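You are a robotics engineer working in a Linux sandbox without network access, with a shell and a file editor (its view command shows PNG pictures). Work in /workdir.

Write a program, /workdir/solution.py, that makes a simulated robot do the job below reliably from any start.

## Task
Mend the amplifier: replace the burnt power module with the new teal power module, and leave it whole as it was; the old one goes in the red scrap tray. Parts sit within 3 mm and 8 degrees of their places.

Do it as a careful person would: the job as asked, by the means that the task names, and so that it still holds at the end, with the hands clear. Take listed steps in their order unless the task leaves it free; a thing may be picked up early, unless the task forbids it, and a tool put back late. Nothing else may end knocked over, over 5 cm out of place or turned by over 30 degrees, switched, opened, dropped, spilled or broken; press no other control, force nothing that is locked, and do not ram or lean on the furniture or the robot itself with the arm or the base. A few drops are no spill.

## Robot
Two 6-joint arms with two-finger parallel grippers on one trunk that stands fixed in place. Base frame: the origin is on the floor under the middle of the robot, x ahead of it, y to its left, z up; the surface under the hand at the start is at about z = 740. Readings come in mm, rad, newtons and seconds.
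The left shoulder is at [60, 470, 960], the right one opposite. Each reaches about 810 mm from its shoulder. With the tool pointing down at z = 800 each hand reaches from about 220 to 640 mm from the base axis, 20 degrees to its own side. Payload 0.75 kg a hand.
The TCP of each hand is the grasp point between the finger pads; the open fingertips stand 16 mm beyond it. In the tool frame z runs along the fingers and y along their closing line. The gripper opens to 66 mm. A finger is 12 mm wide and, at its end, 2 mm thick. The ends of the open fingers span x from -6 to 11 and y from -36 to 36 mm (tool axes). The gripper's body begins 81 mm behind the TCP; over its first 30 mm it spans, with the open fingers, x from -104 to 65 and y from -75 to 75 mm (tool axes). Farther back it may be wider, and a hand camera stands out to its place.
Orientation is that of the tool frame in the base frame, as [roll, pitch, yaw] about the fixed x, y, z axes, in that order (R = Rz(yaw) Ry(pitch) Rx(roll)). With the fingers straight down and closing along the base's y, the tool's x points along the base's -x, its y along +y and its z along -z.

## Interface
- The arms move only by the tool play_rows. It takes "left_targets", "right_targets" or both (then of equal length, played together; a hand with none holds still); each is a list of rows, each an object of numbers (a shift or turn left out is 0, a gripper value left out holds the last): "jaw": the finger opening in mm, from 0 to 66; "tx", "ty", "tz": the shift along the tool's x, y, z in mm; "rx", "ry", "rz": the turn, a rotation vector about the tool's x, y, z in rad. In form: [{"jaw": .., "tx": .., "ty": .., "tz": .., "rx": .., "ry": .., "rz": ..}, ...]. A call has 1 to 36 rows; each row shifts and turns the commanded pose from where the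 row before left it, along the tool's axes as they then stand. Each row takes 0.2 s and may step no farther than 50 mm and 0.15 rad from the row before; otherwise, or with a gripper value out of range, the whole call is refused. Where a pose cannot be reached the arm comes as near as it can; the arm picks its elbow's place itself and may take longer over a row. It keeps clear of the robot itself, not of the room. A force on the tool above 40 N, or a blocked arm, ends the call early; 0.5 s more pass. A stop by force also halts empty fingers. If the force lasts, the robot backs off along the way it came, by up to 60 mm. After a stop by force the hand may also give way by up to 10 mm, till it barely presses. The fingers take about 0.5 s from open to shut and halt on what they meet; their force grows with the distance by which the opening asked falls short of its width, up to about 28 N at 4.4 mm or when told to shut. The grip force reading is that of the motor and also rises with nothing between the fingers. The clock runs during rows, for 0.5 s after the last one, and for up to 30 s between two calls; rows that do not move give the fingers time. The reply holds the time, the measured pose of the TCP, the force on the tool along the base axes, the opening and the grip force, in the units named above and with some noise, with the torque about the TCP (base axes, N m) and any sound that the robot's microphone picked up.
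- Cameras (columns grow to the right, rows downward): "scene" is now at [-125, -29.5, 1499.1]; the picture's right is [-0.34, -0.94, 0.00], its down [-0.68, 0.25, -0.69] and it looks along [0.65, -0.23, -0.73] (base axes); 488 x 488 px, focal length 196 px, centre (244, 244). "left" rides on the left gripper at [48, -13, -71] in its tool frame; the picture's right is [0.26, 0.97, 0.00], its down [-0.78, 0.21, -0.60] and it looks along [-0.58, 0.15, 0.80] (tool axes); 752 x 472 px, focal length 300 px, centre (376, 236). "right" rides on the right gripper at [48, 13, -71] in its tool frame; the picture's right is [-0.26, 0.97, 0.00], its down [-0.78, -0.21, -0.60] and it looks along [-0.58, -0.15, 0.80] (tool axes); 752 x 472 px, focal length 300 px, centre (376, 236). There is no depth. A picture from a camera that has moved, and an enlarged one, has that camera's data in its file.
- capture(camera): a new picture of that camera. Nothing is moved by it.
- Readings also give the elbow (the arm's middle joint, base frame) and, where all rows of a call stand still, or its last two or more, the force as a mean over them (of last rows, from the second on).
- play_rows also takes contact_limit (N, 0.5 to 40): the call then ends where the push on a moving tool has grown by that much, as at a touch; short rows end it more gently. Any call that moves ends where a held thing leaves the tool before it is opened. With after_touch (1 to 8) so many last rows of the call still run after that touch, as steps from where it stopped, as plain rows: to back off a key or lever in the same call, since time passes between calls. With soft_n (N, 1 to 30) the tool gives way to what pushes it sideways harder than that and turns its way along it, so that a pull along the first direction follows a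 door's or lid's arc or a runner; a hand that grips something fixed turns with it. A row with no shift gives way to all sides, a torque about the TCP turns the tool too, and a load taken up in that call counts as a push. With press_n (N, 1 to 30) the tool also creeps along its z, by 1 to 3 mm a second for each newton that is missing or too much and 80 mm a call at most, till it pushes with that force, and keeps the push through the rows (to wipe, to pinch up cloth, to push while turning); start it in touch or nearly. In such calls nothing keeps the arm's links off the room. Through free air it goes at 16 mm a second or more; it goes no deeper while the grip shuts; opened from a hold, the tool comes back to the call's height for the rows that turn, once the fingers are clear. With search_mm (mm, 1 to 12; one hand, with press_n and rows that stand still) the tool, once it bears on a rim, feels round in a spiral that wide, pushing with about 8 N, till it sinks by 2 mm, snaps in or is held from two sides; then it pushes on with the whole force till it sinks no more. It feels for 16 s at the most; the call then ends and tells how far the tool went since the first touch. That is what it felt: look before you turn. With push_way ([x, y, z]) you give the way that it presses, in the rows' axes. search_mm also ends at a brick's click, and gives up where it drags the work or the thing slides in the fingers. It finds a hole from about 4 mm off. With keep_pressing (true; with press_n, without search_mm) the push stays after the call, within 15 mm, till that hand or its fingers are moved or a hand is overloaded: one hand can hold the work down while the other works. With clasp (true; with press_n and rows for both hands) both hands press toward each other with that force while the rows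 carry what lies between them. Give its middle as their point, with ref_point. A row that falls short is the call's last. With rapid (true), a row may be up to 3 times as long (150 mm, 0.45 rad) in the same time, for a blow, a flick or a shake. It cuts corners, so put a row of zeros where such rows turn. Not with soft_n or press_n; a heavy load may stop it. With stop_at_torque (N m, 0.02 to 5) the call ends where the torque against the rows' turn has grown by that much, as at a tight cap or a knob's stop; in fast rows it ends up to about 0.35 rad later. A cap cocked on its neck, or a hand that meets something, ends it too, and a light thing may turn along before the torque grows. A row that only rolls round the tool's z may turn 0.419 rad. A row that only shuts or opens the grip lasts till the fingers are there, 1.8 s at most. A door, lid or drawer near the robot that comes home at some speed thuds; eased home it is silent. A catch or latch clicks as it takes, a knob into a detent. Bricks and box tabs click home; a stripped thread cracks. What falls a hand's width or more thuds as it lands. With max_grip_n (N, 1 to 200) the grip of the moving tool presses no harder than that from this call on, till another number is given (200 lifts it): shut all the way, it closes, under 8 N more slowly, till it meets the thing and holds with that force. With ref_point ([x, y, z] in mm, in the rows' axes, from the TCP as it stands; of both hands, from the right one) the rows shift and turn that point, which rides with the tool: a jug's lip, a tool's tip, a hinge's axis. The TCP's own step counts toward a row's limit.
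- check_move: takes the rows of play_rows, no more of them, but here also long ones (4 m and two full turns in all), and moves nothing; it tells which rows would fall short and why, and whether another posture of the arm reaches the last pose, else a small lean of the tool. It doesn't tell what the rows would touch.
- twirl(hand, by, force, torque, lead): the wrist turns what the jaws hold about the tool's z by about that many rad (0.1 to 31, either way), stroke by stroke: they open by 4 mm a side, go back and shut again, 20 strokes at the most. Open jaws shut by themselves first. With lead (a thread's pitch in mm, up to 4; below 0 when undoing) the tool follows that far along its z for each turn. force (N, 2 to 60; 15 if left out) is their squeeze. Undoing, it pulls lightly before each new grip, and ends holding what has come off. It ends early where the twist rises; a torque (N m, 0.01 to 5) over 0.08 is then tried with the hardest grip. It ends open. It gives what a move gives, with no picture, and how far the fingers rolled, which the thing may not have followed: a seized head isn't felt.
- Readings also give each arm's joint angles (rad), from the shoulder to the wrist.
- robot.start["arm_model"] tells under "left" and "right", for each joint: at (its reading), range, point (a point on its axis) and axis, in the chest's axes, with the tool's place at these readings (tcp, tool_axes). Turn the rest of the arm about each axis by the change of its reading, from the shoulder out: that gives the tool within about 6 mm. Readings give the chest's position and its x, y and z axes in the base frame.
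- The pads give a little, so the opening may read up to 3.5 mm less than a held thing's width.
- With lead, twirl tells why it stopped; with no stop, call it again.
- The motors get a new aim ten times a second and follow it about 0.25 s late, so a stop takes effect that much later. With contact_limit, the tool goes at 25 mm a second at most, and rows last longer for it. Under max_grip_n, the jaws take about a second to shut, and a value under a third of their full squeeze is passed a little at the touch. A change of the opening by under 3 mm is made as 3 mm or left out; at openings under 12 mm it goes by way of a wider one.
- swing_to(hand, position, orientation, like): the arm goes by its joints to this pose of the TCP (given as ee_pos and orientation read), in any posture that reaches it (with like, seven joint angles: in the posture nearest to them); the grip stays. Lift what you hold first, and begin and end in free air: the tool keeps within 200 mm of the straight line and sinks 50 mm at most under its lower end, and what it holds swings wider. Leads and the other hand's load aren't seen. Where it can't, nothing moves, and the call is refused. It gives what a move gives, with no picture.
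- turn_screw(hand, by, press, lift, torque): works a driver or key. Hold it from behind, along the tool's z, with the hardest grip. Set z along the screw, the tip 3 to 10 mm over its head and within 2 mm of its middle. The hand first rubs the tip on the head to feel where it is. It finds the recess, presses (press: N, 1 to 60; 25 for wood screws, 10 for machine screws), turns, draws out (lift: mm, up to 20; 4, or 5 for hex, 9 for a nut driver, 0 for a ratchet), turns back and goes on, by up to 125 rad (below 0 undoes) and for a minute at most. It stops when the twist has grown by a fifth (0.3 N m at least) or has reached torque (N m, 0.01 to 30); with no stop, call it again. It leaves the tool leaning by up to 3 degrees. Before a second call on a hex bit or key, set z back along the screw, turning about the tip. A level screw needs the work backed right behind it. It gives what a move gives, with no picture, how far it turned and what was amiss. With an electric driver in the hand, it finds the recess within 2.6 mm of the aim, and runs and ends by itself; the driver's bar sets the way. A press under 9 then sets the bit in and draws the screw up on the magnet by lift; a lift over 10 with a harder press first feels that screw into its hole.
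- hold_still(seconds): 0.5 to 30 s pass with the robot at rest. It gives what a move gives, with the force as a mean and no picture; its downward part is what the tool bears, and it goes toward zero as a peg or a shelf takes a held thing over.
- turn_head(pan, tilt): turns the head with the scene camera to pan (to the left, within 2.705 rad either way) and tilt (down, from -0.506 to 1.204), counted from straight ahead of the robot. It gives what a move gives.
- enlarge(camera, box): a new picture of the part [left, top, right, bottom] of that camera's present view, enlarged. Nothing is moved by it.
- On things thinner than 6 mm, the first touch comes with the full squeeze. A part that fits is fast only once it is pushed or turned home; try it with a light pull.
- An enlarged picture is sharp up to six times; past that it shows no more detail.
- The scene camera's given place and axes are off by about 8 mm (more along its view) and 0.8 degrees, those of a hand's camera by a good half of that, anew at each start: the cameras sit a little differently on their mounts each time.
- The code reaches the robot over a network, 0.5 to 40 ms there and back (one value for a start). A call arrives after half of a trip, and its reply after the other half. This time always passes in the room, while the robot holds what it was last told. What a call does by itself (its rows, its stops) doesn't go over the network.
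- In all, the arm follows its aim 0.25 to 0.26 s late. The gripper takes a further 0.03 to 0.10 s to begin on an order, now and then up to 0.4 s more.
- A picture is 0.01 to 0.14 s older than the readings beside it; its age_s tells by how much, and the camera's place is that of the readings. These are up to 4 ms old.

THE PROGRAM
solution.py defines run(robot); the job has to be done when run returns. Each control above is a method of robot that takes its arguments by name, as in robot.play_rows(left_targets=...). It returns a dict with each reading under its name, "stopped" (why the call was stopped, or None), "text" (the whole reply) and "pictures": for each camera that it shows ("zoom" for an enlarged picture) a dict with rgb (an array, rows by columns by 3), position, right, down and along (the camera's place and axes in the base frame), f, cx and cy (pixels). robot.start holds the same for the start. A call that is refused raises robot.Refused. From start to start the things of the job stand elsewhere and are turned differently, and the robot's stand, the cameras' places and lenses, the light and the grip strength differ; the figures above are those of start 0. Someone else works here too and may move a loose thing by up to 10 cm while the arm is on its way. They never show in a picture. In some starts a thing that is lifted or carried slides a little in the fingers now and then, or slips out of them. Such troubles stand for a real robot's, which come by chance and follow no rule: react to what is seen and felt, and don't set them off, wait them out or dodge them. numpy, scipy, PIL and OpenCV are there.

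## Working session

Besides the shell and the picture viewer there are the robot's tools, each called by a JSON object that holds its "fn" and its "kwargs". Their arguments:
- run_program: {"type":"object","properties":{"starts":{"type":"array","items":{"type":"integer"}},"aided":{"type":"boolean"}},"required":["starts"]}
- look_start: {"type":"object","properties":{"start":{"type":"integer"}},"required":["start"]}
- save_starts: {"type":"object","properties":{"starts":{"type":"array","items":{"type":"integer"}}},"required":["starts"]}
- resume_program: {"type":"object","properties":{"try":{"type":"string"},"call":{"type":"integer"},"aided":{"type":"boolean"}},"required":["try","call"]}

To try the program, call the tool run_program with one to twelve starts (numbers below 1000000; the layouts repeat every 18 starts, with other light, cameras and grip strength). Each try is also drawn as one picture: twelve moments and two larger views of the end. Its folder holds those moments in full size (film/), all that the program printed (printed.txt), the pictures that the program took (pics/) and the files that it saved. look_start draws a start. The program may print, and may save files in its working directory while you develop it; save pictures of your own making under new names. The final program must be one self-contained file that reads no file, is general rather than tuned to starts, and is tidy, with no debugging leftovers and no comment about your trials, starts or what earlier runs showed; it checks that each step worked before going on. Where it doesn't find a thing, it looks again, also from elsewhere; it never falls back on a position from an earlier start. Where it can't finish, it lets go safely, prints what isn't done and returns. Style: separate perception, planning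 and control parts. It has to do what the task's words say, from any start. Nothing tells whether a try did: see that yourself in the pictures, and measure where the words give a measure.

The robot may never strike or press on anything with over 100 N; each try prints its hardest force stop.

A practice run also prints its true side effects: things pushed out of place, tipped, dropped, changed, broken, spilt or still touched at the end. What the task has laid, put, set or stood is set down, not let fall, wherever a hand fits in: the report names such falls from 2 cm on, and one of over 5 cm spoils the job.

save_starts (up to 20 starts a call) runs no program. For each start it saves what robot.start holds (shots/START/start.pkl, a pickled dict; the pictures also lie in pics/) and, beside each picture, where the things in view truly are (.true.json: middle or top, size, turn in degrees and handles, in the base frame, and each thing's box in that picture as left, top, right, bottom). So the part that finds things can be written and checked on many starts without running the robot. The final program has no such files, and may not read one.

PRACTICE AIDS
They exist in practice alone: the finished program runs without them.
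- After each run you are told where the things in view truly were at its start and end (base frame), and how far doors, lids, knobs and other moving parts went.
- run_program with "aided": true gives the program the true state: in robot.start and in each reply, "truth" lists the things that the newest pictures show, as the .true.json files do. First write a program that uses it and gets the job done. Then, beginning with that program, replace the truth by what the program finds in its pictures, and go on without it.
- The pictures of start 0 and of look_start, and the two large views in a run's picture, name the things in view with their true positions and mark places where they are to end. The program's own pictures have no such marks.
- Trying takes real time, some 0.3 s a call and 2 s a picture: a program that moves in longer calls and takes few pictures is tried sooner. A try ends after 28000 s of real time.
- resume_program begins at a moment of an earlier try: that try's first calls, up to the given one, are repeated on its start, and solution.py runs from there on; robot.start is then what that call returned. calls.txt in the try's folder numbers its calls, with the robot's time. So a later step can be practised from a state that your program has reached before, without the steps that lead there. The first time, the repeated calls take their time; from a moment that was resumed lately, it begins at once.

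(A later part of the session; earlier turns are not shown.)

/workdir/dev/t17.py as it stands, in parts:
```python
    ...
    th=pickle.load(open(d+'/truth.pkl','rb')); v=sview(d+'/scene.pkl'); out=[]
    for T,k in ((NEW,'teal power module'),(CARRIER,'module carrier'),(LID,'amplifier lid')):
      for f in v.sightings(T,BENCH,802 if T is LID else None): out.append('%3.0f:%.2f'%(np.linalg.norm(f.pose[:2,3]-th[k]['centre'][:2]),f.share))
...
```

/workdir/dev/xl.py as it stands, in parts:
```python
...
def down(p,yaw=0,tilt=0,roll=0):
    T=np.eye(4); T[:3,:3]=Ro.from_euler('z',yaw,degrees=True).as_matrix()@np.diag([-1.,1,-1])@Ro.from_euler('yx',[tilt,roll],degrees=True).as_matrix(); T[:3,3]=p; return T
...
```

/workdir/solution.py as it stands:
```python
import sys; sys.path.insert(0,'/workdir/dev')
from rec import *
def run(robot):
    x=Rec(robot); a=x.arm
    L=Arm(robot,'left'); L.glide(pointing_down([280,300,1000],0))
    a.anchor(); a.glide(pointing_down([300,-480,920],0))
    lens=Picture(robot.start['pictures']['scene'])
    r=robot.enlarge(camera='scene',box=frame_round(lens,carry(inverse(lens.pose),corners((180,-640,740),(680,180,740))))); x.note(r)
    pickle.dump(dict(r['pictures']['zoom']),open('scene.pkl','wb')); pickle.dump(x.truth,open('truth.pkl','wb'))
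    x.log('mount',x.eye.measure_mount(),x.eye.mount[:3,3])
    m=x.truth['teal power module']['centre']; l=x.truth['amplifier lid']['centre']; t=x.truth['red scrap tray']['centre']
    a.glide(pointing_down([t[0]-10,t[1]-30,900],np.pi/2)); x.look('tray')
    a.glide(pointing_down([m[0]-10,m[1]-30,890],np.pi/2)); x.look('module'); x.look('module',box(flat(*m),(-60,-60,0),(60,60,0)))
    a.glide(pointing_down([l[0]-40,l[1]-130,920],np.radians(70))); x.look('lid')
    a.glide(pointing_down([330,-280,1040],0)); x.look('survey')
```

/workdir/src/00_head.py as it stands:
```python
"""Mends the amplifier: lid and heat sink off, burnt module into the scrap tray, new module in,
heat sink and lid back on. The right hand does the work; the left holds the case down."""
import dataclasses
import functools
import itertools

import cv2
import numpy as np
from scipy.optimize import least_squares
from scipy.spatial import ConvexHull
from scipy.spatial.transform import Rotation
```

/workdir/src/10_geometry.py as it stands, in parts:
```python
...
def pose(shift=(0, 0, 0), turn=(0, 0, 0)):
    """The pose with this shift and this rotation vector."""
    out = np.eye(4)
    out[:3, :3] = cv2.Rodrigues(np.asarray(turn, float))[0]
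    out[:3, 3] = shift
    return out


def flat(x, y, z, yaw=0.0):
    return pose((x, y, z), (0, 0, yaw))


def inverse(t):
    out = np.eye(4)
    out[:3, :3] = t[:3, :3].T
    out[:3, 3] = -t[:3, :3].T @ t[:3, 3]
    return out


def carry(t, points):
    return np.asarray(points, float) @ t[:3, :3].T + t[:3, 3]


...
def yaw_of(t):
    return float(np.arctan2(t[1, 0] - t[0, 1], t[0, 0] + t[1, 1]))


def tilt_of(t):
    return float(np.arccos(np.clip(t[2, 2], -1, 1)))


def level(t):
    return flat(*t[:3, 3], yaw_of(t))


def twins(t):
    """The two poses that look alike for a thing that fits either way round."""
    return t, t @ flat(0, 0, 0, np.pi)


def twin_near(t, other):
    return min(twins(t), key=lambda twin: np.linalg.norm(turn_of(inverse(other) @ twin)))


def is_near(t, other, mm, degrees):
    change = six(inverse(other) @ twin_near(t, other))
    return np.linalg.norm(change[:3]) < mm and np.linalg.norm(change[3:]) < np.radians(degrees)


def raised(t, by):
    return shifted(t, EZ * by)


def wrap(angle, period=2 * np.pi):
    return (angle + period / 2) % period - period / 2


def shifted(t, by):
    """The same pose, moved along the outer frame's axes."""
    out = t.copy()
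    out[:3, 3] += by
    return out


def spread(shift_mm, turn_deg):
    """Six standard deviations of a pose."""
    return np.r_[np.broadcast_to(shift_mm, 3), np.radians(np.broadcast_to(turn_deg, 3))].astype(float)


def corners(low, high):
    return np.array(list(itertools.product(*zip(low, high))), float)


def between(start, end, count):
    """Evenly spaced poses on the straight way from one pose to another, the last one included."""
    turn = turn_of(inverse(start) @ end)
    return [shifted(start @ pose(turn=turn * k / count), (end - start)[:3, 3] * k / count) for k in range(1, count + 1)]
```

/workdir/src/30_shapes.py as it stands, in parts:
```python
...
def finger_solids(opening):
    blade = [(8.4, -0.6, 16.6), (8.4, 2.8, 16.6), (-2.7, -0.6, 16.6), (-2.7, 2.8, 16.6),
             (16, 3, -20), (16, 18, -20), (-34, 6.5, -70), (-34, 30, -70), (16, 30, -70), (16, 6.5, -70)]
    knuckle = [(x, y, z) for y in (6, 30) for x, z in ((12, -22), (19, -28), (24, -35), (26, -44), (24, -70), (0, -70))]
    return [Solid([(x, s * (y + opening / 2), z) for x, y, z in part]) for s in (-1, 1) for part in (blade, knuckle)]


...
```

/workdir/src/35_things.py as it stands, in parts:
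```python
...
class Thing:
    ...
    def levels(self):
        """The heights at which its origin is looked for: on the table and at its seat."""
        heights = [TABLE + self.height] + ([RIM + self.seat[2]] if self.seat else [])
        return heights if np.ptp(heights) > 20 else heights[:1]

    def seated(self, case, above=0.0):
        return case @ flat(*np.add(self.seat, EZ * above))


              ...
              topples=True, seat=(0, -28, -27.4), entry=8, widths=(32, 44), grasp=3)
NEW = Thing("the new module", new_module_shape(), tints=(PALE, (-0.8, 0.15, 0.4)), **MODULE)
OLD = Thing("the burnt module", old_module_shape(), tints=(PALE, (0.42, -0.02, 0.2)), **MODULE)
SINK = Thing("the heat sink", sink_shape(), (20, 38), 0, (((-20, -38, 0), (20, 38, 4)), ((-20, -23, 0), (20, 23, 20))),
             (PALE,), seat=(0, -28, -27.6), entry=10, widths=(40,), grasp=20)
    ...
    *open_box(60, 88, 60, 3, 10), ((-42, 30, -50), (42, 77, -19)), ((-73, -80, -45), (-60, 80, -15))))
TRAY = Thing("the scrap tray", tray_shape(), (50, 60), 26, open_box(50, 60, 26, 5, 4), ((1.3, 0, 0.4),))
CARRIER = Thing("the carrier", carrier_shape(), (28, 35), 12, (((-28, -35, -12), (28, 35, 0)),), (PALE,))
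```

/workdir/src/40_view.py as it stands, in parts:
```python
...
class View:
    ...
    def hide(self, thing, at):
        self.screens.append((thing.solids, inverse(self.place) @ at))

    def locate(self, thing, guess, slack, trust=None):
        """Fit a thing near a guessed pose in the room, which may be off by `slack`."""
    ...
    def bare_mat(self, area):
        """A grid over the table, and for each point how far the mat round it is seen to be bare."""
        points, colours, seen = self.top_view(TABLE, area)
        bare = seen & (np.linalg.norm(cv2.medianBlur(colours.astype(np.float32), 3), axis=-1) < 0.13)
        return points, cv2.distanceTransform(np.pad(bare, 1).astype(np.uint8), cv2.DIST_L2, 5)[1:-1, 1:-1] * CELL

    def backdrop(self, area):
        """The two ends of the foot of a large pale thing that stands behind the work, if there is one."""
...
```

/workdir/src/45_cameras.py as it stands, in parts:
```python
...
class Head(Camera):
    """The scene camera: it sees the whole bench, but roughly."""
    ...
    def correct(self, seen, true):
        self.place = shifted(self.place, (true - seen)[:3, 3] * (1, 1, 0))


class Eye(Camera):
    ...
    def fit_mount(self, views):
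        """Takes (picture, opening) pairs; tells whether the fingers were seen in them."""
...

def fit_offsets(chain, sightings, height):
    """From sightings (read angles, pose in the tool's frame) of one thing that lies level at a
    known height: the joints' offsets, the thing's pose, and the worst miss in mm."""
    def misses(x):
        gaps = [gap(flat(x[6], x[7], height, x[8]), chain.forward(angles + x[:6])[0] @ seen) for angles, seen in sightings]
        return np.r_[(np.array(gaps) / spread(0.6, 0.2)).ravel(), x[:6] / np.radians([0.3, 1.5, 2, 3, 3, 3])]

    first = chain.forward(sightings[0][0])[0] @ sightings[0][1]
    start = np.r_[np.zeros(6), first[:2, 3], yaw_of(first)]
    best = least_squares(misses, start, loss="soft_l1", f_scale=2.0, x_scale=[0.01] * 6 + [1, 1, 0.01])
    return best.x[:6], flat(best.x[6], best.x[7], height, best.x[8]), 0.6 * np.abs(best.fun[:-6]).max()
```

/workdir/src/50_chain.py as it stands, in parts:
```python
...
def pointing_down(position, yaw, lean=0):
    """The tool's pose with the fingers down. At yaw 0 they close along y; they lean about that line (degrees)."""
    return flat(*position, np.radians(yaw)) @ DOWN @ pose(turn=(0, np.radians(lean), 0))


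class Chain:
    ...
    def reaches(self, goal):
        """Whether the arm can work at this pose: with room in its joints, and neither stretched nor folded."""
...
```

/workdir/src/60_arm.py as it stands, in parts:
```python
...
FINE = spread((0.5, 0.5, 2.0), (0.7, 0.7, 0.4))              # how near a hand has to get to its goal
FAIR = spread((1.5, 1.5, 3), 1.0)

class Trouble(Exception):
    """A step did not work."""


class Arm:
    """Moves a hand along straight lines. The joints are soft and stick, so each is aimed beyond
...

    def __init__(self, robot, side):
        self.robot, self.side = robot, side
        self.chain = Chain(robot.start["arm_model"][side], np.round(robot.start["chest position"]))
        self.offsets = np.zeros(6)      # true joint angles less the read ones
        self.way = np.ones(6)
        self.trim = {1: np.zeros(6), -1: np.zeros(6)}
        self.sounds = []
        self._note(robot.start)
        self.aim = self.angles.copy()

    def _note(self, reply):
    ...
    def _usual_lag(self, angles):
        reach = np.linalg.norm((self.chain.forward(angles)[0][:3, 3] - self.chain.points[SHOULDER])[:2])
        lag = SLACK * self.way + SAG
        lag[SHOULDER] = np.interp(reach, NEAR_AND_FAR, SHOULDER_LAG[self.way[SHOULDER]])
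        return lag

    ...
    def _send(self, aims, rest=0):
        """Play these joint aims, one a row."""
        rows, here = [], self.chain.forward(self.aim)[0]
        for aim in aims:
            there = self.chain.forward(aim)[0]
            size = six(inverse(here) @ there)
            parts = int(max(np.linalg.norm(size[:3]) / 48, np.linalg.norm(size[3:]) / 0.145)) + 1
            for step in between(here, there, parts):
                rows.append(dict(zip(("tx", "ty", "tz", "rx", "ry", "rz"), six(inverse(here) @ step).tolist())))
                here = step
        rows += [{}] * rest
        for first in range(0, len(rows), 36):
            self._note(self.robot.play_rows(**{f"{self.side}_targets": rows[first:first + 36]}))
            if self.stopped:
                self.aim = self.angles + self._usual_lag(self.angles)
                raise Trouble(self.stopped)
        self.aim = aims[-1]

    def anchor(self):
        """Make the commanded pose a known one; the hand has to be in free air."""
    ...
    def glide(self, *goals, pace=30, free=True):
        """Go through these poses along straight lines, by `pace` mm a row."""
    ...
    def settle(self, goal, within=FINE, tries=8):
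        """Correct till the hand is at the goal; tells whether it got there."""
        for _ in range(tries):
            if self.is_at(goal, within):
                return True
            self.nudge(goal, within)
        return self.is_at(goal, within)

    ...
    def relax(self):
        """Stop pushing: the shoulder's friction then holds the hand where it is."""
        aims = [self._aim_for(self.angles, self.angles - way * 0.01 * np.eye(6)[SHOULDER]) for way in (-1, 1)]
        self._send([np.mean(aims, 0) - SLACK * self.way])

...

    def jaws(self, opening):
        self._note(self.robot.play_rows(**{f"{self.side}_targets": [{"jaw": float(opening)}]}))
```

```bash
cd /workdir; cat > src/52_room.py <<'E'
# ---------------------------------------------------------------------------
# Planning: what stands where
# ---------------------------------------------------------------------------

FIXTURES = (((-500, -900, 0), (1200, 900, TABLE)),      # the table
            ((-500, -900, 0), (170, 900, 833)),         # the robot's platform
            ((-500, -900, 0), (1200, -645, 1500)))      # the wall
GRIPPER = (((-30, -75, -111), (30, 75, -81)), ((-104, -26, -130), (65, 26, -81)),
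           ((35, -32, -95), (65, 32, -60)), ((-45, -45, -220), (45, 45, -111)))
PARTS = (LID, SINK, OLD, NEW)


def wire(points, pitch):
    """Points along the edges of the convex body with these corners."""
    edges = {pair for face in ConvexHull(points).simplices for pair in itertools.combinations(sorted(face), 2)}
    out = np.vstack([np.linspace(points[a], points[b], int(np.linalg.norm(points[a] - points[b]) / pitch) + 2)
                     for a, b in edges])
    return out[np.unique(np.round(out / pitch * 2), axis=0, return_index=True)[1]]


@functools.lru_cache(maxsize=None)
def hand_points(opening):
    return np.vstack([wire(solid.points, 5) for solid in finger_solids(opening)] + [wire(corners(*box), 25) for box in GRIPPER])


def box_distance(points, low, high):
    out = np.maximum(low - points, points - high)
    return (np.linalg.norm(np.maximum(out, 0), axis=1) + np.minimum(out.max(1), 0)).min()


class Room:
    """The last known poses of the things."""

    def __init__(self):
        self.poses = {}
        self.fixtures = [(np.eye(4), box) for box in FIXTURES]

    def add_backdrop(self, first, last):
        """A board that leans back from the line between these two points of the table."""
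        along = last - first
        at = flat(*first, TABLE, np.arctan2(-along[0], along[1])) @ pose(turn=(0, np.radians(18), 0))
        self.fixtures.append((at, ((0, -10, 0), (100, np.linalg.norm(along) + 10, 290))))

    def is_home(self, part, mm=4, degrees=6):
        return part in self.poses and is_near(self.poses[part], part.seated(self.poses[CASE]), mm, degrees)

    def is_in(self, thing, vessel):
        x, y, z = (inverse(self.poses[vessel]) @ self.poses[thing])[:3, 3]
        return abs(x) < vessel.half[0] and abs(y) < vessel.half[1] and z < 15

    def update(self, thing, at):
        """Note a pose; what is fitted to the thing has moved with it."""
        if thing is LID and self.is_home(LID) and abs(at[2, 3] - self.poses[LID][2, 3]) < 5:
            self.update(CASE, at @ inverse(LID.seated(np.eye(4))))
        elif thing is CASE:
            self.poses.update({part: part.seated(at) for part in PARTS if self.is_home(part)})
        self.poses[thing] = at

    def clearance(self, points, but=None, fixtures=True):
        boxes = [(at, box) for thing, at in self.poses.items() if thing is not but for box in thing.boxes]
        return min(box_distance(carry(inverse(at), points), *box) for at, box in boxes + self.fixtures * fixtures)

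    def skyline(self):
        return max([RIM] + [carry(at, thing.corners)[:, 2].max() for thing, at in self.poses.items()])


E
cat > src/54_plans.py <<'E'
# ---------------------------------------------------------------------------
# Planning: routes, viewpoints, grasps and free places
# ---------------------------------------------------------------------------

HOVER = 35          # how far from a grasp the hand stops to look
PAD = (2.8, 0, 9)   # the middle of the finger pads in the tool's frame


class Trouble(Exception):
    """A step did not work."""


@dataclasses.dataclass
class Grasp:
    tool: np.ndarray    # the tool's pose in the thing's frame
    width: float
    opening: float
    fits_case: bool     # whether the thing can be seated in this grasp


def heading(tool):
    return yaw_of(tool @ DOWN)


def cruising(room, points, tool):
    """The pose, raised if need be till the hand and its load are well above all things."""
    return raised(tool, max(0.0, room.skyline() + 22 - carry(tool, points)[:, 2].min()))


def plan_route(room, points, here, goal):
    """Up, across and down. `points` outline the hand and its load."""
    move = gap(goal, here)
    if np.linalg.norm(move[:2]) < 12 and np.linalg.norm(move[3:]) < 0.2:
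        return [goal]
    for extra in (0, 30, 60, 90):
        first, last = (raised(cruising(room, points, end), extra) for end in (here, goal))
        middle = between(first, last, 2)[0]
        if abs(heading(first) - heading(last)) > np.pi:
            middle = middle @ flat(0, 0, 0, np.pi)
        way = between(first, middle, 6) + between(middle, last, 6)
        if min(room.clearance(carry(step, points)) for step in way) > 8:
            return [step for step in (first, middle, last) if not np.allclose(step, here) and not np.allclose(step, goal)] + [goal]
    raise Trouble("there is no free way for the hand")


def is_workable(room, chain, points, tool, margin, but=None):
    return (room.clearance(carry(tool, points), but) > margin
            and chain.reaches(tool) and chain.reaches(cruising(room, points, tool)))


def plan_viewpoints(room, chain, points, at, back):
    """Tool poses from which the hand camera sees a place, `back` mm short of it."""
    for height, yaw in itertools.product((75, 130), (90, 45, 0, 135, -45)):
        tool = cruising(room, points, pointing_down(at[:3, 3] + EZ * height, yaw) @ pose((back, 0, 0)))
        if is_workable(room, chain, points, tool, 15):
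            yield tool


def grasps_of(thing):
    """All grasps of a thing, each with a cost."""
    leans = (0, 15, -15, 30, -30, 45, -45) if thing.topples else (0,)
    for (way, width), flip, lean, spare in itertools.product(enumerate(thing.widths), (0, 180), leans, (14, 8)):
        tool = pointing_down((0, 0, thing.grasp - PAD[2]), 90 * (1 - way) + flip, lean) @ pose(np.negative(PAD))
        fits_case = way == 0 and abs(lean) <= 15
        yield abs(lean) / 2 + 60 * (not fits_case) + 3 * (14 - spare), Grasp(tool, width, width + spare, fits_case)


def plan_grasp(room, chain, thing):
    at = room.poses[thing]

    def cost(option):
        tool = at @ option[1].tool
        return option[0] + np.degrees(tilt_of(tool @ DOWN)) + abs(np.degrees(heading(tool)) - 45) / 10

    options = [grasp for _, grasp in sorted(grasps_of(thing), key=cost) if tilt_of(at @ grasp.tool @ DOWN) < 0.9]
    for margin, grasp in itertools.product((3, 1), options):
        points, tool = hand_points(grasp.opening), at @ grasp.tool
        if all(is_workable(room, chain, points, tool @ pose((0, 0, -back)), margin, thing) for back in (0, HOVER)):
            return grasp
    raise Trouble(f"the fingers cannot get at {thing.name}")


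def first_workable(room, chain, points, grip, places, margin):
    """The first of these places that a held thing can be brought to. `points` outline the hand alone."""
    for at in places:
        if is_workable(room, chain, points, at @ inverse(grip), margin):
            return at
    raise Trouble("there is no place that the hand can reach")


def free_places(room, chain, thing, grid, bare):
    """Poses for a thing on bare mat, away from the amplifier; the roomiest first."""
    reach = np.linalg.norm(grid[..., :2] - chain.points[1][:2], axis=-1)
    away = np.linalg.norm(grid[..., :2] - room.poses[CASE][:2, 3], axis=-1)
    options = []
    for yaw, half in ((0, thing.half), (-np.pi / 2, thing.half[::-1])):
        footprint = np.ones([2 * int(side / CELL) + 1 for side in half], np.uint8)
        spare = cv2.erode(bare.astype(np.float32), footprint, borderValue=0)
        merit = np.minimum(spare, 55) - np.abs(reach - 380) / 12 - away / 60
        allowed = (spare > 12) & (reach > 260) & (away > 150 + max(half))
        options += [(merit[i, j], flat(*grid[i, j, :2], TABLE + thing.height, yaw))
                    for i, j in np.argwhere(allowed[::4, ::4]) * 4]
    options.sort(key=lambda option: -option[0])
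    return (at for _, at in options if room.clearance(carry(at, wire(thing.corners, 10)), fixtures=False) > 12)


E
python3 - <<'E'
def sub(f,a,b):
    s=open(f).read(); assert a in s,(f,a); open(f,'w').write(s.replace(a,b))
sub('/workdir/src/60_arm.py','''class Trouble(Exception):
    """A step did not work."""


''','')
sub('/workdir/src/60_arm.py','''                self.aim = self.angles + self._usual_lag(self.angles)
''','''                self.aim = self.angles.copy()
''')
sub('/workdir/src/60_arm.py','''    def jaws(self, opening):
        self._note(self.robot.play_rows(**{f"{self.side}_targets": [{"jaw": float(opening)}]}))
''','''    def heard(self, sound):
        return any(sound in words for words in self.sounds)

    def jaws(self, opening):
        self._note(self.robot.play_rows(**{f"{self.side}_targets": [{"jaw": float(opening)}]}))


''')
E
cat > src/70_hand.py <<'E'
# ---------------------------------------------------------------------------
# Control: a hand with its camera and its load
# ---------------------------------------------------------------------------

class Hand:
    def __init__(self, robot, side, room):
        self.arm = Arm(robot, side)
        self.eye = Eye(robot, self.arm)
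        self.chain, self.room = self.arm.chain, room
        self.held = self.grasp = None
        self.grip = np.eye(4)       # the held thing's pose in the tool's frame

    @property
    def load(self):
        """The held thing's pose in the room."""
        return self.arm.tool @ self.grip

    @property
    def points(self):
        points = hand_points(round(self.arm.opening))
        return np.vstack([points, carry(self.grip, wire(self.held.corners, 20))]) if self.held else points

    def travel(self, goal):
        self.arm.glide(*plan_route(self.room, self.points, self.arm.tool, goal))

    def look(self, thing, at=None):
        """A view in which all else that is known hides the thing; a close one if its pose is given."""
        view = self.eye.look(None if at is None else carry(at, 1.4 * thing.corners + np.sign(thing.corners) * 8))
        for other, there in self.room.poses.items():
            if other is not thing:
                view.hide(other, there)
        if self.held and self.held is not thing:
            view.hide(self.held, self.load)
        return view

    def calibrate_camera(self):
        views = []
        for opening in (30, 66):
            self.arm.jaws(opening)
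            views.append((self.eye.look().picture, self.arm.opening))
        return self.eye.fit_mount(views)

    def calibrate_joints(self, thing, at, stations):
        """Look at a thing of known height from these poses in its frame; gives its pose."""
        sightings, height = [], at[2, 3]
        self.arm.offsets = np.zeros(6)
        for station in stations:
            if is_workable(self.room, self.chain, self.points, at @ station, 10):
                self.travel(at @ station)
                seen = self.look(thing).spot(thing, at)
                if seen is not None:
                    sightings.append((self.arm.angles, inverse(self.arm.tool) @ seen))
                    self.arm.offsets, at, miss = fit_offsets(self.chain, sightings, height)
        if len(sightings) < 3 or miss > 4:
            self.arm.offsets = np.zeros(6)
            raise Trouble(f"{thing.name} was not seen at one place from several sides")
        return at

    def confirm(self, thing, mm=10, degrees=12):
        """Take a close look at a thing that should be where it was."""
        was = self.room.poses[thing]
        at = self.look(thing, was).spot(thing, was, reach=0)
        if at is None or not is_near(at, was, mm, degrees):
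            raise Trouble(f"{thing.name} is no longer seen where it was")
        self.room.update(thing, level(at) if tilt_of(at) < 0.08 else at)
        return self.room.poses[thing]

    def check_grip(self):
        """See how the held thing sits in the fingers."""
        if self.arm.opening < self.grasp.width - 6:
            raise Trouble(f"{self.held.name} has left the fingers")
        axes = np.abs(self.grip[:3, :3]).T
        play = spread(axes @ (2, 0.5, 2), axes @ (1, 4, 1))
        fit = self.look(self.held, self.load).locate(self.held, self.load, play, 2 * play + spread(1, 1))
        if not fit.sure:
            raise Trouble(f"{self.held.name} is not seen in the fingers")
        self.grip = inverse(self.arm.tool) @ fit.pose

    def close_on(self, thing):
        grasp = plan_grasp(self.room, self.chain, thing)
        back = pose((0, 0, -HOVER))
        self.arm.jaws(grasp.opening)
        self.travel(self.room.poses[thing] @ grasp.tool @ back)
        goal = self.confirm(thing) @ grasp.tool
        self.arm.settle(goal @ back, FAIR)
        self.arm.glide(goal, pace=10)
        self.arm.settle(goal)
        at = self.confirm(thing, 5, 8)
        self.arm.settle(at @ grasp.tool)
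        self.grasp, self.grip = grasp, inverse(self.arm.tool) @ at
        self.arm.jaws(0)
        if not -4.5 < self.arm.opening - grasp.width < 2:
            raise Trouble(f"the fingers did not close on {thing.name}")
        self.held = thing
        del self.room.poses[thing]

    def unplug(self, limit):
        """Pull harder by degrees till the held thing comes loose."""
        start = self.arm.tool
        self.arm.sounds.clear()
        for force in range(2, limit + 1, 2):
            self.arm.lean(start, force)
            if self.arm.heard("pop") or self.arm.tool[2, 3] > start[2, 3] + 8:
                return start
        raise Trouble(f"{self.held.name} does not come loose")

    def lift(self, start):
        self.arm.glide(raised(start, 25), cruising(self.room, self.points, raised(start, 40)), pace=10)
        self.check_grip()

    def lower_onto(self, at):
        goal = at @ inverse(self.grip)
        self.arm.settle(raised(goal, 20), FAIR)
        self.arm.glide(raised(goal, 5), pace=6)
        for force in (2, 5, 8):
            self.arm.lean(goal, -force)
        if self.load[2, 3] > at[2, 3] + 6:
            raise Trouble(f"something lies under {self.held.name}")
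        self.let_go()

    def push_home(self, seat):
        """Feed the held thing down into its seat, and press harder while it does not move."""
        self.arm.sounds.clear()
        force, height = 1, self.load[2, 3] - seat[2, 3]
        while force < (32 if height < self.held.entry - 3 else 20):
            self.arm.lean(raised(seat, max(height - 3, 0)) @ inverse(self.grip), -force)
            if self.arm.heard("snap"):
                return True
            before, height = height, self.load[2, 3] - seat[2, 3]
            force += 3 * (before - height < 0.8)
        return False

    def let_go(self):
        self.arm.relax()
        self.room.poses[self.held], self.held = self.load, None
        self.back_off()

    def back_off(self):
        self.arm.jaws(self.grasp.opening)
        self.grasp = None
        self.arm.glide(self.arm.tool @ pose((0, 0, -HOVER)), pace=12)


E
cat > src/80_job.py <<'E'
# ---------------------------------------------------------------------------
# Control: the job
# ---------------------------------------------------------------------------

ROUNDS = 8      # of looking and acting, for each step
LEFT_REST = pointing_down((280, 300, 1000), 0)
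LEFT_LOOKOUTS = [pointing_down(place, 0) for place in ((330, 300, 900), (330, 200, 940))]
RIGHT_LOOKOUTS = [pointing_down(place, 0) for place in ((300, -480, 920), (330, -400, 900))]
SURVEY = [pointing_down(place, yaw) for place, yaw in (((290, -250, 980), 20), ((380, -480, 960), 90), ((300, -470, 960), 0))]
# Tool poses in the amplifier's frame, from which each arm's joints are calibrated
RIGHT_STATIONS = [pointing_down((-100, -20, 110), 0), pointing_down((-60, -90, 100), 45),
                  pointing_down((0, -140, 100), 90), pointing_down((0, -50, 70), 90)]
LEFT_STATIONS = [pointing_down((-20, 100, 100), -70), pointing_down((0, 50, 60), -90),
                 pointing_down((-50, 20, 80), -10), pointing_down((-80, 60, 80), -30, -20)]
# The left hand's shut fingertips on the rim, slanted to leave room for the right hand
BRACE = pointing_down((-58.5, 45, 0), -30, -52) @ pose((-12.5, 0, 4))
BRACE_WAIT = shifted(BRACE, (-25, 70, 45))


class Job:
    """Each step looks, and tells if its goal is met; if not, it acts once."""

    def __init__(self, robot):
        self.robot, self.room, self.head = robot, Room(), Head(robot)
        self.left, self.right = Hand(robot, "left", self.room), Hand(robot, "right", self.room)
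        self.snapped = set()
        self.braced = None      # the case as the left hand sees it, while that hand is at it
        self.steps = [("find the amplifier", self.get_ready),
                      ("take off the lid", lambda: self.set_aside(LID)),
                      ("take off the heat sink", lambda: self.set_aside(SINK)),
                      ("put the burnt module in the scrap tray", self.scrap),
                      ("fit the new module", lambda: self.fit(NEW)),
                      ("refit the heat sink", lambda: self.fit(SINK)),
                      ("refit the lid", lambda: self.fit(LID))]

    def run(self):
        while self.steps and self.persist(*self.steps[0]):
            self.steps.pop(0)
        self.persist("draw the hands back", self.withdraw)
        print("Not done: " + "; ".join(name for name, _ in self.steps) if self.steps else "The amplifier is mended.")

    def persist(self, name, step):
        troubled = False
        for _ in range(ROUNDS):
            try:
                if troubled:
                    self.recover()
                troubled = False
                if step():
                    return True
            except (Trouble, self.robot.Refused) as trouble:
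                print(f"{name}: {trouble}")
                troubled = True
        return False

    # Steps

    def get_ready(self):
        for hand, rest in ((self.left, LEFT_REST), (self.right, RIGHT_LOOKOUTS[0])):
            hand.arm.anchor()
            hand.arm.glide(rest)
        view = self.head.look()
        rough = next((at for at in view.places(LID) if at[2, 3] > RIM), None)
        self.calibrate_camera(self.right, RIGHT_LOOKOUTS)
        if rough is None:
            raise Trouble("the amplifier is not seen")
        self.room.poses.update({LID: rough, CASE: rough @ inverse(LID.seated(np.eye(4)))})
        self.room.update(LID, self.right.calibrate_joints(LID, rough, RIGHT_STATIONS))
        case = self.room.poses[CASE]
        self.room.poses.update({part: part.seated(case) for part in (SINK, OLD)})
        self.head.correct(rough, self.room.poses[LID])
        view.place = self.head.place
        for thing in (CASE, LID):
            view.hide(thing, self.room.poses[thing])
        for thing in (TRAY, NEW, CARRIER):
            for at in itertools.islice(view.places(thing), 1):
                self.room.poses[thing] = at
                view.hide(thing, at)
        foot = view.backdrop(((case[0, 3] + 70, -540), (case[0, 3] + 380, 240)))
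        if foot:
            self.room.add_backdrop(*foot)
        return True

    def set_aside(self, part):
        at = self.observe(part)
        if self.room.clearance(carry(at, wire(part.corners, 10)), part, fixtures=False) > 10:
            return True
        self.pick(part)
        self.park()

    def scrap(self):
        if self.room.is_home(OLD):
            self.prepare_brace()
        self.observe(OLD)
        if not self.room.is_home(OLD):
            self.end_brace()
            self.observe(TRAY)
            if self.room.is_in(OLD, TRAY):
                return True
        self.pick(OLD)
        tray = self.observe(TRAY)
        at = self.reachable_place([tray @ flat(0, 0, OLD.height - 22, k * np.pi / 4) for k in (0, -1, -2, 1, -3, 2, -4, 3)])
        self.right.travel(raised(at, 45) @ inverse(self.right.grip))
        self.right.check_grip()
        self.right.confirm(TRAY)
        self.right.lower_onto(at)

    def fit(self, part):
        hand = self.right
        self.observe(part)
        if part in self.snapped and self.room.is_home(part, 2.5, 4):
            return True
        self.snapped.discard(part)
        if part is NEW:
            self.look_round(part)
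        self.pick(part)
        if not hand.grasp.fits_case:
            return self.park()
        self.seat(part)

    def withdraw(self):
        self.recover()
        self.right.travel(RIGHT_LOOKOUTS[0])
        return True

    # Looking

    def calibrate_camera(self, hand, lookouts):
        for lookout in lookouts:
            hand.travel(lookout)
            if hand.calibrate_camera():
                return
        raise Trouble("the fingers are not seen")

    def guesses(self, thing):
        """Where to look for a thing: where it was, where the head sees it, where the hand sees it from above."""
        if thing in self.room.poses:
            yield self.room.poses[thing]
        self.right.travel(RIGHT_LOOKOUTS[0])
        yield from self.head.look().places(thing)
        for station in SURVEY:
            self.right.travel(station)
            yield from self.right.look(thing).places(thing)

    def observe(self, thing):
        """Go and measure where a thing is."""
        hand, room = self.right, self.room
        if thing in PARTS and thing is not LID and room.is_home(thing):
            self.observe(CASE)
            with contextlib.suppress(Trouble):
                return hand.confirm(thing)
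        for guess in self.guesses(thing):
            for viewpoint in itertools.islice(plan_viewpoints(room, hand.chain, hand.points, guess, 10 + thing.half[1] / 2), 2):
                hand.travel(viewpoint)
                at = hand.look(thing).spot(thing, guess)
                if at is not None:
                    room.update(thing, level(at) if tilt_of(at) < 0.08 else at)
                    return room.poses[thing]
        raise Trouble(f"{thing.name} is not found")

    def look_round(self, thing):
        """Note where the thing's neighbours are now."""
        view = self.right.look(None)
        for other in (TRAY, CARRIER, CASE):
            pass

    # Handling

    def pick(self, part):
        hand, plugged = self.right, self.room.is_home(part)
        case = self.room.poses[CASE]
        hand.close_on(part)
        start = hand.arm.tool
        if plugged and self.braced is not None:
            self.brace(case)
            hand.unplug(30)
            self.end_brace()
        elif plugged:
            hand.unplug(12)
        hand.lift(start)

    def reachable_place(self, places):
        hand = self.right
        return first_workable(self.room, hand.chain, hand_points(hand.grasp.opening), hand.grip, places, 2)

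    def park(self):
        """Set the held part down on bare mat."""
        hand = self.right
        grid, bare = self.head.look().bare_mat(BENCH)
        places = free_places(self.room, hand.chain, hand.held, grid, bare)
        at = self.reachable_place(min(twins(at), key=lambda twin: abs(heading(twin @ inverse(hand.grip)) - 0.8)) for at in places)
        hand.travel(raised(at, 25) @ inverse(hand.grip))
        hand.check_grip()
        hand.lower_onto(at)

    def seat(self, part):
        hand, room = self.right, self.room

        def seat():
            return twin_near(part.seated(room.poses[CASE]), pointing_down((0, 0, 0), 90) @ hand.grip)

        def goal(above):
            return raised(seat(), part.entry + above) @ inverse(hand.grip)

        if part is not LID:
            self.observe(CASE)
        for _ in range(3):
            hand.travel(goal(25))
            for above, within in ((20, FAIR), (5, FINE)):
                hand.arm.glide(goal(above), pace=8)
                hand.arm.settle(goal(above), within)
                hand.check_grip()
                if part is not LID:
                    hand.confirm(CASE)
            hand.arm.settle(goal(4))
            if hand.push_home(seat()):
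                self.snapped.add(part)
                return hand.let_go()
            hand.arm.relax()
            hand.unplug(12)
        raise Trouble(f"{part.name} does not go home")

    def prepare_brace(self):
        self.right.travel(RIGHT_LOOKOUTS[0])
        self.calibrate_camera(self.left, LEFT_LOOKOUTS)
        self.braced = self.left.calibrate_joints(CASE, self.room.poses[CASE], LEFT_STATIONS)
        self.left.arm.glide(self.braced @ BRACE_WAIT)
        self.left.arm.jaws(0)

    def brace(self, case):
        arm, goal = self.left.arm, self.braced @ BRACE
        arm.glide(raised(goal, 20), pace=15)
        arm.settle(raised(goal, 20), FAIR)
        arm.glide(raised(goal, 5), pace=6)
        for force in (2, 6, 10):
            arm.lean(goal, -force)
        if abs(arm.tool[2, 3] - goal[2, 3]) > 7:
            raise Trouble("the left hand does not find the rim")

    def end_brace(self):
        if self.braced is not None:
            arm = self.left.arm
            arm.relax()
            arm.glide(raised(arm.tool, 15), self.braced @ BRACE_WAIT, pace=15)
            arm.glide(LEFT_REST)
            self.braced = None

    def recover(self):
        """Get both hands empty and into free air."""
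        self.end_brace()
        hand = self.right
        if hand.held and hand.arm.opening > hand.grasp.width - 6:
            hand.arm.glide(cruising(self.room, hand.points, hand.arm.tool), pace=10)
            hand.arm.anchor()
            self.park()
        elif hand.held:
            self.room.poses[hand.held] = flat(*hand.load[:2, 3], hand.held.levels[0], yaw_of(hand.load))
            hand.held = None
        if hand.grasp:
            hand.back_off()
        hand.arm.glide(cruising(self.room, hand.points, hand.arm.tool))
        hand.arm.anchor()


def run(robot):
    Job(robot).run()
E
sed -i 's/^import dataclasses/import contextlib\nimport dataclasses/' src/00_head.py
cat > dev/trace.py <<'E'


# ======================= development harness (not part of the program) =======================
import os, pickle, time, traceback
np.set_printoptions(precision=1, suppress=True, linewidth=220, floatmode="fixed")
class Tape:
    """Records all replies; can replay the first calls of an earlier try."""
    def __init__(s, robot, source=None, upto=10**9):
        s.robot, s.n, s.tape, s.source, s.upto, s.truth = robot, 0, [], source, upto, {}
        s.Refused = robot.Refused if robot else type("Refused", (Exception,), {})
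        if source: s.old = pickle.load(open(source + "/tape.pkl", "rb"))
        s.start = s.dress(s.old[0], 0) if source else robot.start
        s.keep("start", {}, s.start)
    def dress(s, rec, n):
        r = dict(rec[2]); r["pictures"] = {k: {**v, "rgb": cv2.imread(v["file"])[:, :, ::-1].copy()} for k, v in r.get("pictures", {}).items()}; return r
    def keep(s, name, kw, r):
        q = dict(r); q["pictures"] = {k: {"file": f"/workdir/runs/@/pics/{s.n:03d}_{k}.png", **{a: b for a, b in v.items() if a != "rgb"}} for k, v in (r.get("pictures") or {}).items()}
        s.tape.append((name, kw, q))
        for t in r.get("truth") or []:
            if "centre" in t: s.truth[t["name"]] = (s.n, t)
    def __getattr__(s, name):
        def call(**kw):
            s.n += 1
            if s.source and s.n <= s.upto:
                if s.n >= len(s.old): raise SystemExit("end of tape")
                if s.old[s.n][0] != name: raise SystemExit(f"tape differs at {s.n}: {s.old[s.n][0]} / {name}")
                if "refused" in s.old[s.n][2]: s.tape.append(s.old[s.n]); raise s.Refused(s.old[s.n][2]["refused"])
                r = s.dress(s.old[s.n], s.n)
            else:
                try: r = getattr(s.robot, name)(**kw)
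                except s.Refused as e:
                    s.tape.append((name, kw, {"refused": str(e)})); raise
            s.keep(name, kw, r); return r
        return call
_load = pickle.load
def _tape_load(f):
    d = _load(f)
    if f.name.endswith("tape.pkl"):
        for rec in d:
            for v in rec[2].get("pictures", {}).values(): v["file"] = v["file"].replace("/workdir/runs/@", os.path.dirname(os.path.abspath(f.name)))
    return d
pickle.load = _tape_load
TRUE = {"the lid": "amplifier lid", "the amplifier": "amplifier", "the new module": "teal power module", "the burnt module": "burnt power module",
        "the heat sink": "heat sink", "the scrap tray": "red scrap tray", "the carrier": "module carrier"}
def _p(T): return "[%.1f %.1f %.1f y%.1f t%.1f]" % (*T[:3, 3], np.degrees(yaw_of(T)), np.degrees(tilt_of(T)))
def _t(T): return _p(T @ DOWN)
def _d(v): v = np.array(v); v[3:] = np.degrees(v[3:]); return " ".join("%.1f" % x for x in v)
def _f(v):
    if isinstance(v, Thing): return v.name[4:]
    if isinstance(v, np.ndarray) and v.shape == (4, 4): return _p(v) if v[2, 2] > 0 else "T" + _t(v)
    if isinstance(v, Grasp): return f"grasp{_t(v.tool)} w{v.width} o{v.opening} {v.fits_case}"
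    if isinstance(v, (int, float, bool, str, np.floating, np.bool_, type(None))): return str(v)
    return "."
class Dbg: depth = 0; out = None; tape = None; job = None; hook = None
def log(*a): print("%4d" % Dbg.tape.n, " " * Dbg.depth + " ".join(map(str, a)), file=Dbg.out)
def _wrap(owner, name, after=None, enter=True):
    fn = owner[name] if isinstance(owner, dict) else getattr(owner, name)
    def w(*a, **k):
        if enter: log(name, *[x for x in map(_f, a) if x != "."]); Dbg.depth += 1
        try: r = fn(*a, **k)
        except Exception as e:
            if not getattr(e, "told", 0): log("!!", name, repr(e)[:300]); e.told = 1
            raise
        finally: Dbg.depth -= enter
        if after: after(r, *a, **k)
        return r
    if isinstance(owner, dict): owner[name] = w
    else: setattr(owner, name, w)
def _arm(tag):
    def after(r, arm, goal=None, *a, **k):
        goal = a[-1] if tag == "glide" and a else goal
        log(arm.side[0], tag, *([a[0]] if tag == "lean" else []), _t(arm.tool), "miss", _d(gap(goal, arm.tool)) if isinstance(goal, np.ndarray) else "", "F", arm.force.round().astype(int), "w", arm.opening, *([r] if r is not None else []), *(arm.sounds[-1:] if tag == "lean" else []))
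    return after
def _truth(thing):
    n, t = Dbg.tape.truth.get(TRUE[thing.name], (None, None))
    return "" if t is None or n != Dbg.tape.n else "true(%.0f %.0f %.0f y%.0f t%.0f)" % (*t["centre"], wrap(t["yaw"] + 90, 180), t["tilt"])
def install():
    for n in ("glide", "settle", "lean", "jaws"): _wrap(Arm, n, _arm(n), False)
    for n, v in list(vars(Job).items()):
        if callable(v) and n not in ("__init__", "run", "guesses", "reachable_place"): _wrap(Job, n)
    for n, v in list(vars(Hand).items()):
        if callable(v) and n not in ("__init__", "look", "travel", "check_grip", "confirm"): _wrap(Hand, n)
    _wrap(Hand, "check_grip", lambda r, h: log("grip", _d(six(h.grasp.tool @ h.grip)), "load", _p(h.load), _truth(h.held)), False)
    _wrap(Hand, "confirm", None, False)
    def loc(r, v, thing, *a, **k): v.best = max(getattr(v, "best", (0, 0)), (round(r.share, 2), r.count)); v.fits = getattr(v, "fits", []) + [(thing, r)]
    _wrap(View, "locate", loc, False)
    def spot(r, v, thing, *a, **k):
        log("spot", _f(thing), _f(r), v.best, len(v.fits), _truth(thing)); v.best = (0, 0)
        if Dbg.hook: Dbg.hook(v, thing, r)
    _wrap(View, "spot", spot, False)
    g = globals()
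    _wrap(g, "plan_grasp", lambda r, *a: log(_f(r)), False)
    _wrap(g, "fit_offsets", lambda r, *a: log("offsets", np.degrees(r[0]), _p(r[1]), "miss %.1f" % r[2]), False)
_run = run
def run(robot, source=None, upto=10**9, out="log.txt"):
    source, upto = (source, upto) if source else globals().get("RESUME", (None, 0))
    Dbg.out = open(out, "w", buffering=1); Dbg.tape = Tape(robot, source, upto); install()
    try:
        Dbg.job = Job(Dbg.tape); Dbg.job.run()
    except Exception:
        log(traceback.format_exc()); print(traceback.format_exc()[-400:])
    finally:
        if robot: pickle.dump(Dbg.tape.tape, open("tape.pkl", "wb"))
        log("cpu", time.process_time())
E
cat > build.py <<'E'
import glob,sys
src=''.join(open(f).read().rstrip('\n')+'\n\n\n' for f in sorted(glob.glob('/workdir/src/*.py'))).rstrip('\n')+'\n'
if 'clean' not in sys.argv:
    src+=open('/workdir/dev/trace.py').read()
    if len(sys.argv)>2: src+=f'\nRESUME=("/workdir/runs/{sys.argv[1]}",{sys.argv[2]})\n'
open('/workdir/solution.py','w').write(src)
E
mv dev/trace.py dev/harness.py; sed -i 's#dev/trace.py#dev/harness.py#' build.py; python3 build.py; python3 -c "import solution"; python3 -m pyflakes solution.py 2>&1 | head
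```

```text
python3.13: No module named pyflakes
```

```bash
cd /workdir; cat > dev/sub.py <<'E'
import glob
def sub(f,a,b):
    f=glob.glob(f'/workdir/src/{f}*')[0] if f[0].isdigit() else f
    s=open(f).read(); assert s.count(a)==1,(f,s.count(a),a); open(f,'w').write(s.replace(a,b))
def cut(f,a,b,new):
    f=glob.glob(f'/workdir/src/{f}*')[0] if f[0].isdigit() else f
    s=open(f).read(); i=s.index(a); j=s.index(b,i+1) if b else len(s); open(f,'w').write(s[:i]+new+s[j:])
E
PYTHONPATH=$PYTHONPATH:dev python3 - <<'E'
from sub import *
cut('80','    def set_aside','    def withdraw','''    def set_aside(self, part):
        self.observe(part)
        if self.room.is_aside(part):
            return True
        self.pick(part)
        self.park()

    def scrap(self):
        hand, room = self.right, self.room
        case = room.poses[CASE]
        if room.is_home(OLD):
            self.prepare_brace()
        self.observe(OLD)
        if not room.is_home(OLD):
            self.end_brace()
            self.look_round(OLD)
            if TRAY in room.poses and room.is_in(OLD, TRAY):
                return True
        elif self.braced is None or not is_near(case, room.poses[CASE], 4, 3):
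            raise Trouble("the amplifier has been moved")
        self.pick(OLD)
        floor = self.observe(TRAY) @ flat(0, 0, OLD.height - TRAY_DEPTH)
        at = self.reachable_place(floor @ flat(0, 0, 0, k * np.pi / 4) for k in (0, -1, -2, 1))
        hand.travel(raised(at, 45) @ inverse(hand.grip))
        hand.check_grip()
        hand.confirm(TRAY)
        hand.lower_onto(at)

    def fit(self, part):
        if part in self.snapped:
            self.observe(part)
            if self.room.is_home(part, 2.5, 4):
                return True
            self.snapped.remove(part)
        ready = part is not LID or self.room.is_aside(LID)
        if part is LID and ready:
            self.gauge_case()
        self.observe(part)
        if part is NEW:
            self.look_round(part)
        self.pick(part)
        if ready and self.right.grasp.fits_case:
            self.seat(part)
        else:
            self.park()

''')
cut('80','    def look_round','    # Handling','''    def look_round(self, thing):
        """Note where the thing's neighbours are now."""
        here = self.room.poses[thing]
        for other in (CASE, TRAY, CARRIER):
            was = self.room.poses.get(other, flat(*here[:2, 3], other.levels[0]))
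            if np.linalg.norm((was - here)[:2, 3]) < 120 + other.half[1]:
                at = self.right.look(other).spot(other, was)
                if at is not None:
                    self.room.update(other, level(at))

    def gauge_case(self):
        """The lid will hide the case, so measure it beforehand, from where the hand will then be."""
        self.right.travel(self.observe(CASE) @ pointing_down((0, PAD[0], 35), 90))
        self.right.confirm(CASE)

    def check_case_past_lid(self):
        hand, was = self.right, self.room.poses[CASE]
        for viewpoint in itertools.islice(plan_viewpoints(self.room, hand.chain, hand.points, was, 190), 3):
            hand.travel(viewpoint)
            at = hand.look(CASE).spot(CASE, was, reach=0)
            if at is not None and is_near(at, was, 7, 4):
                return
        raise Trouble("the amplifier is no longer seen where it was")

''')
sub('80','''        case = self.room.poses[CASE]
        hand.close_on''','''        hand.close_on''')
sub('80','self.brace(case)','self.brace()'); sub('80','def brace(self, case)','def brace(self)')
sub('80','''        if part is not LID:
            self.observe(CASE)
        for _''','''        if part is LID:
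            self.check_case_past_lid()
        else:
            self.observe(CASE)
        for _''')
sub('80','''    def reachable_place(self, places):
        hand = self.right
        return first_workable(self.room, hand.chain, hand_points(hand.grasp.opening), hand.grip, places, 2)
''','''    def reachable_place(self, places):
        """The first of these poses, either way round, that the held part can be brought to."""
        hand = self.right
        for at in places:
            at = min(twins(at), key=lambda twin: abs(heading(twin @ inverse(hand.grip)) - np.pi / 4))
            if is_workable(self.room, hand.chain, hand_points(hand.grasp.opening), at @ inverse(hand.grip), 2):
                return at
        raise Trouble(f"there is no place within reach for {hand.held.name}")
''')
sub('80','''        places = free_places(self.room, hand.chain, hand.held, grid, bare)
        at = self.reachable_place(min(twins(at), key=lambda twin: abs(heading(twin @ inverse(hand.grip)) - 0.8)) for at in places)
''','''        at = self.reachable_place(free_places(self.room, hand.chain, hand.held, grid, bare))
''')
cut('54','def first_workable','def free_places','')
sub('52','''    def is_in(self''','''    def is_aside(self, part):
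        return self.clearance(carry(self.poses[part], wire(part.corners, 10)), part, fixtures=False) > 8

    def is_in(self''')
sub('35','''TRAY = Thing''','''TRAY_DEPTH = 22
TRAY = Thing''')
E
python3 build.py; python3 -c "import solution"
```

```text
(no output)
```

{"fn": "run_program", "kwargs": {"starts": [4], "aided": true}}

```text
start 4: the program ran to its end; ended at 107 s after 111 calls; force stops 0; side effects: amp sink is still touched; picture: runs/021_start4/film.png
truly, at the start (base frame, mm): teal power module middle [288.0, -157.0, 750.0], turned 135.0 degrees; amplifier lid middle [405.0, -30.0, 810.0], turned -90.0 degrees; red scrap tray top [475.0, -300.0, 744.0], turned -90.0 degrees; amplifier middle [399.0, -30.0, 770.0], turned -90.0 degrees; module carrier middle [335.0, -245.0, 746.0], turned -90.0 degrees; red scrap tray middle [475.0, -300.0, 753.0], turned -90.0 degrees; leaflet middle [685.0, -87.0, 873.0], turned -94.0 degrees
truly, at the end (base frame, mm): teal power module middle [288.0, -157.0, 750.0], turned 135.0 degrees; heat sink middle [406.0, -55.0, 849.0], turned -90.0 degrees; amplifier lid middle [325.0, -453.0, 756.0], turned -90.0 degrees; burnt power module middle [404.0, -58.0, 762.0], turned -90.0 degrees; red scrap tray top [475.0, -300.0, 744.0], turned -90.0 degrees; amplifier middle [399.0, -30.0, 770.0], turned -90.0 degrees; module carrier middle [335.0, -245.0, 746.0], turned -90.0 degrees; leaflet middle [685.0, -87.0, 873.0], turned -94.0 degrees; red scrap tray middle [475.0, -300.0, 753.0], turned -90.0 degrees
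take off the heat sink: there is no place within reach for the heat sink
take off the heat sink: there is no place within reach for the heat sink
take off the heat sink: there is no place within reach for the heat sink
take off the heat sink: there is no place within reach for the heat sink
take off the heat sink: there is no place within reach for the heat sink
take off the heat sink: there is no place within reach for the heat sink
take off the heat sink: there is no place within reach for the heat sink
take off the heat sink: there is no place within reach for the heat sink
draw the hands back: there is no place within reach for the heat sink
draw the hands back: there is no place within reach for the heat sink
draw the hands back: there is no place within reach for the heat sink
draw the hands back: there is no place within reach for the heat sink
draw the hands back: there is no place within reach for the heat sink
draw the hands back: there is no place within reach for the heat sink
draw the hands back: there is no place within reach for the heat sink
draw the hands back: there is no place within reach for the heat sink
Not done: take off the heat sink; put the burnt module in the scrap tray; fit the new module; refit the heat sink; refit the lid
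```

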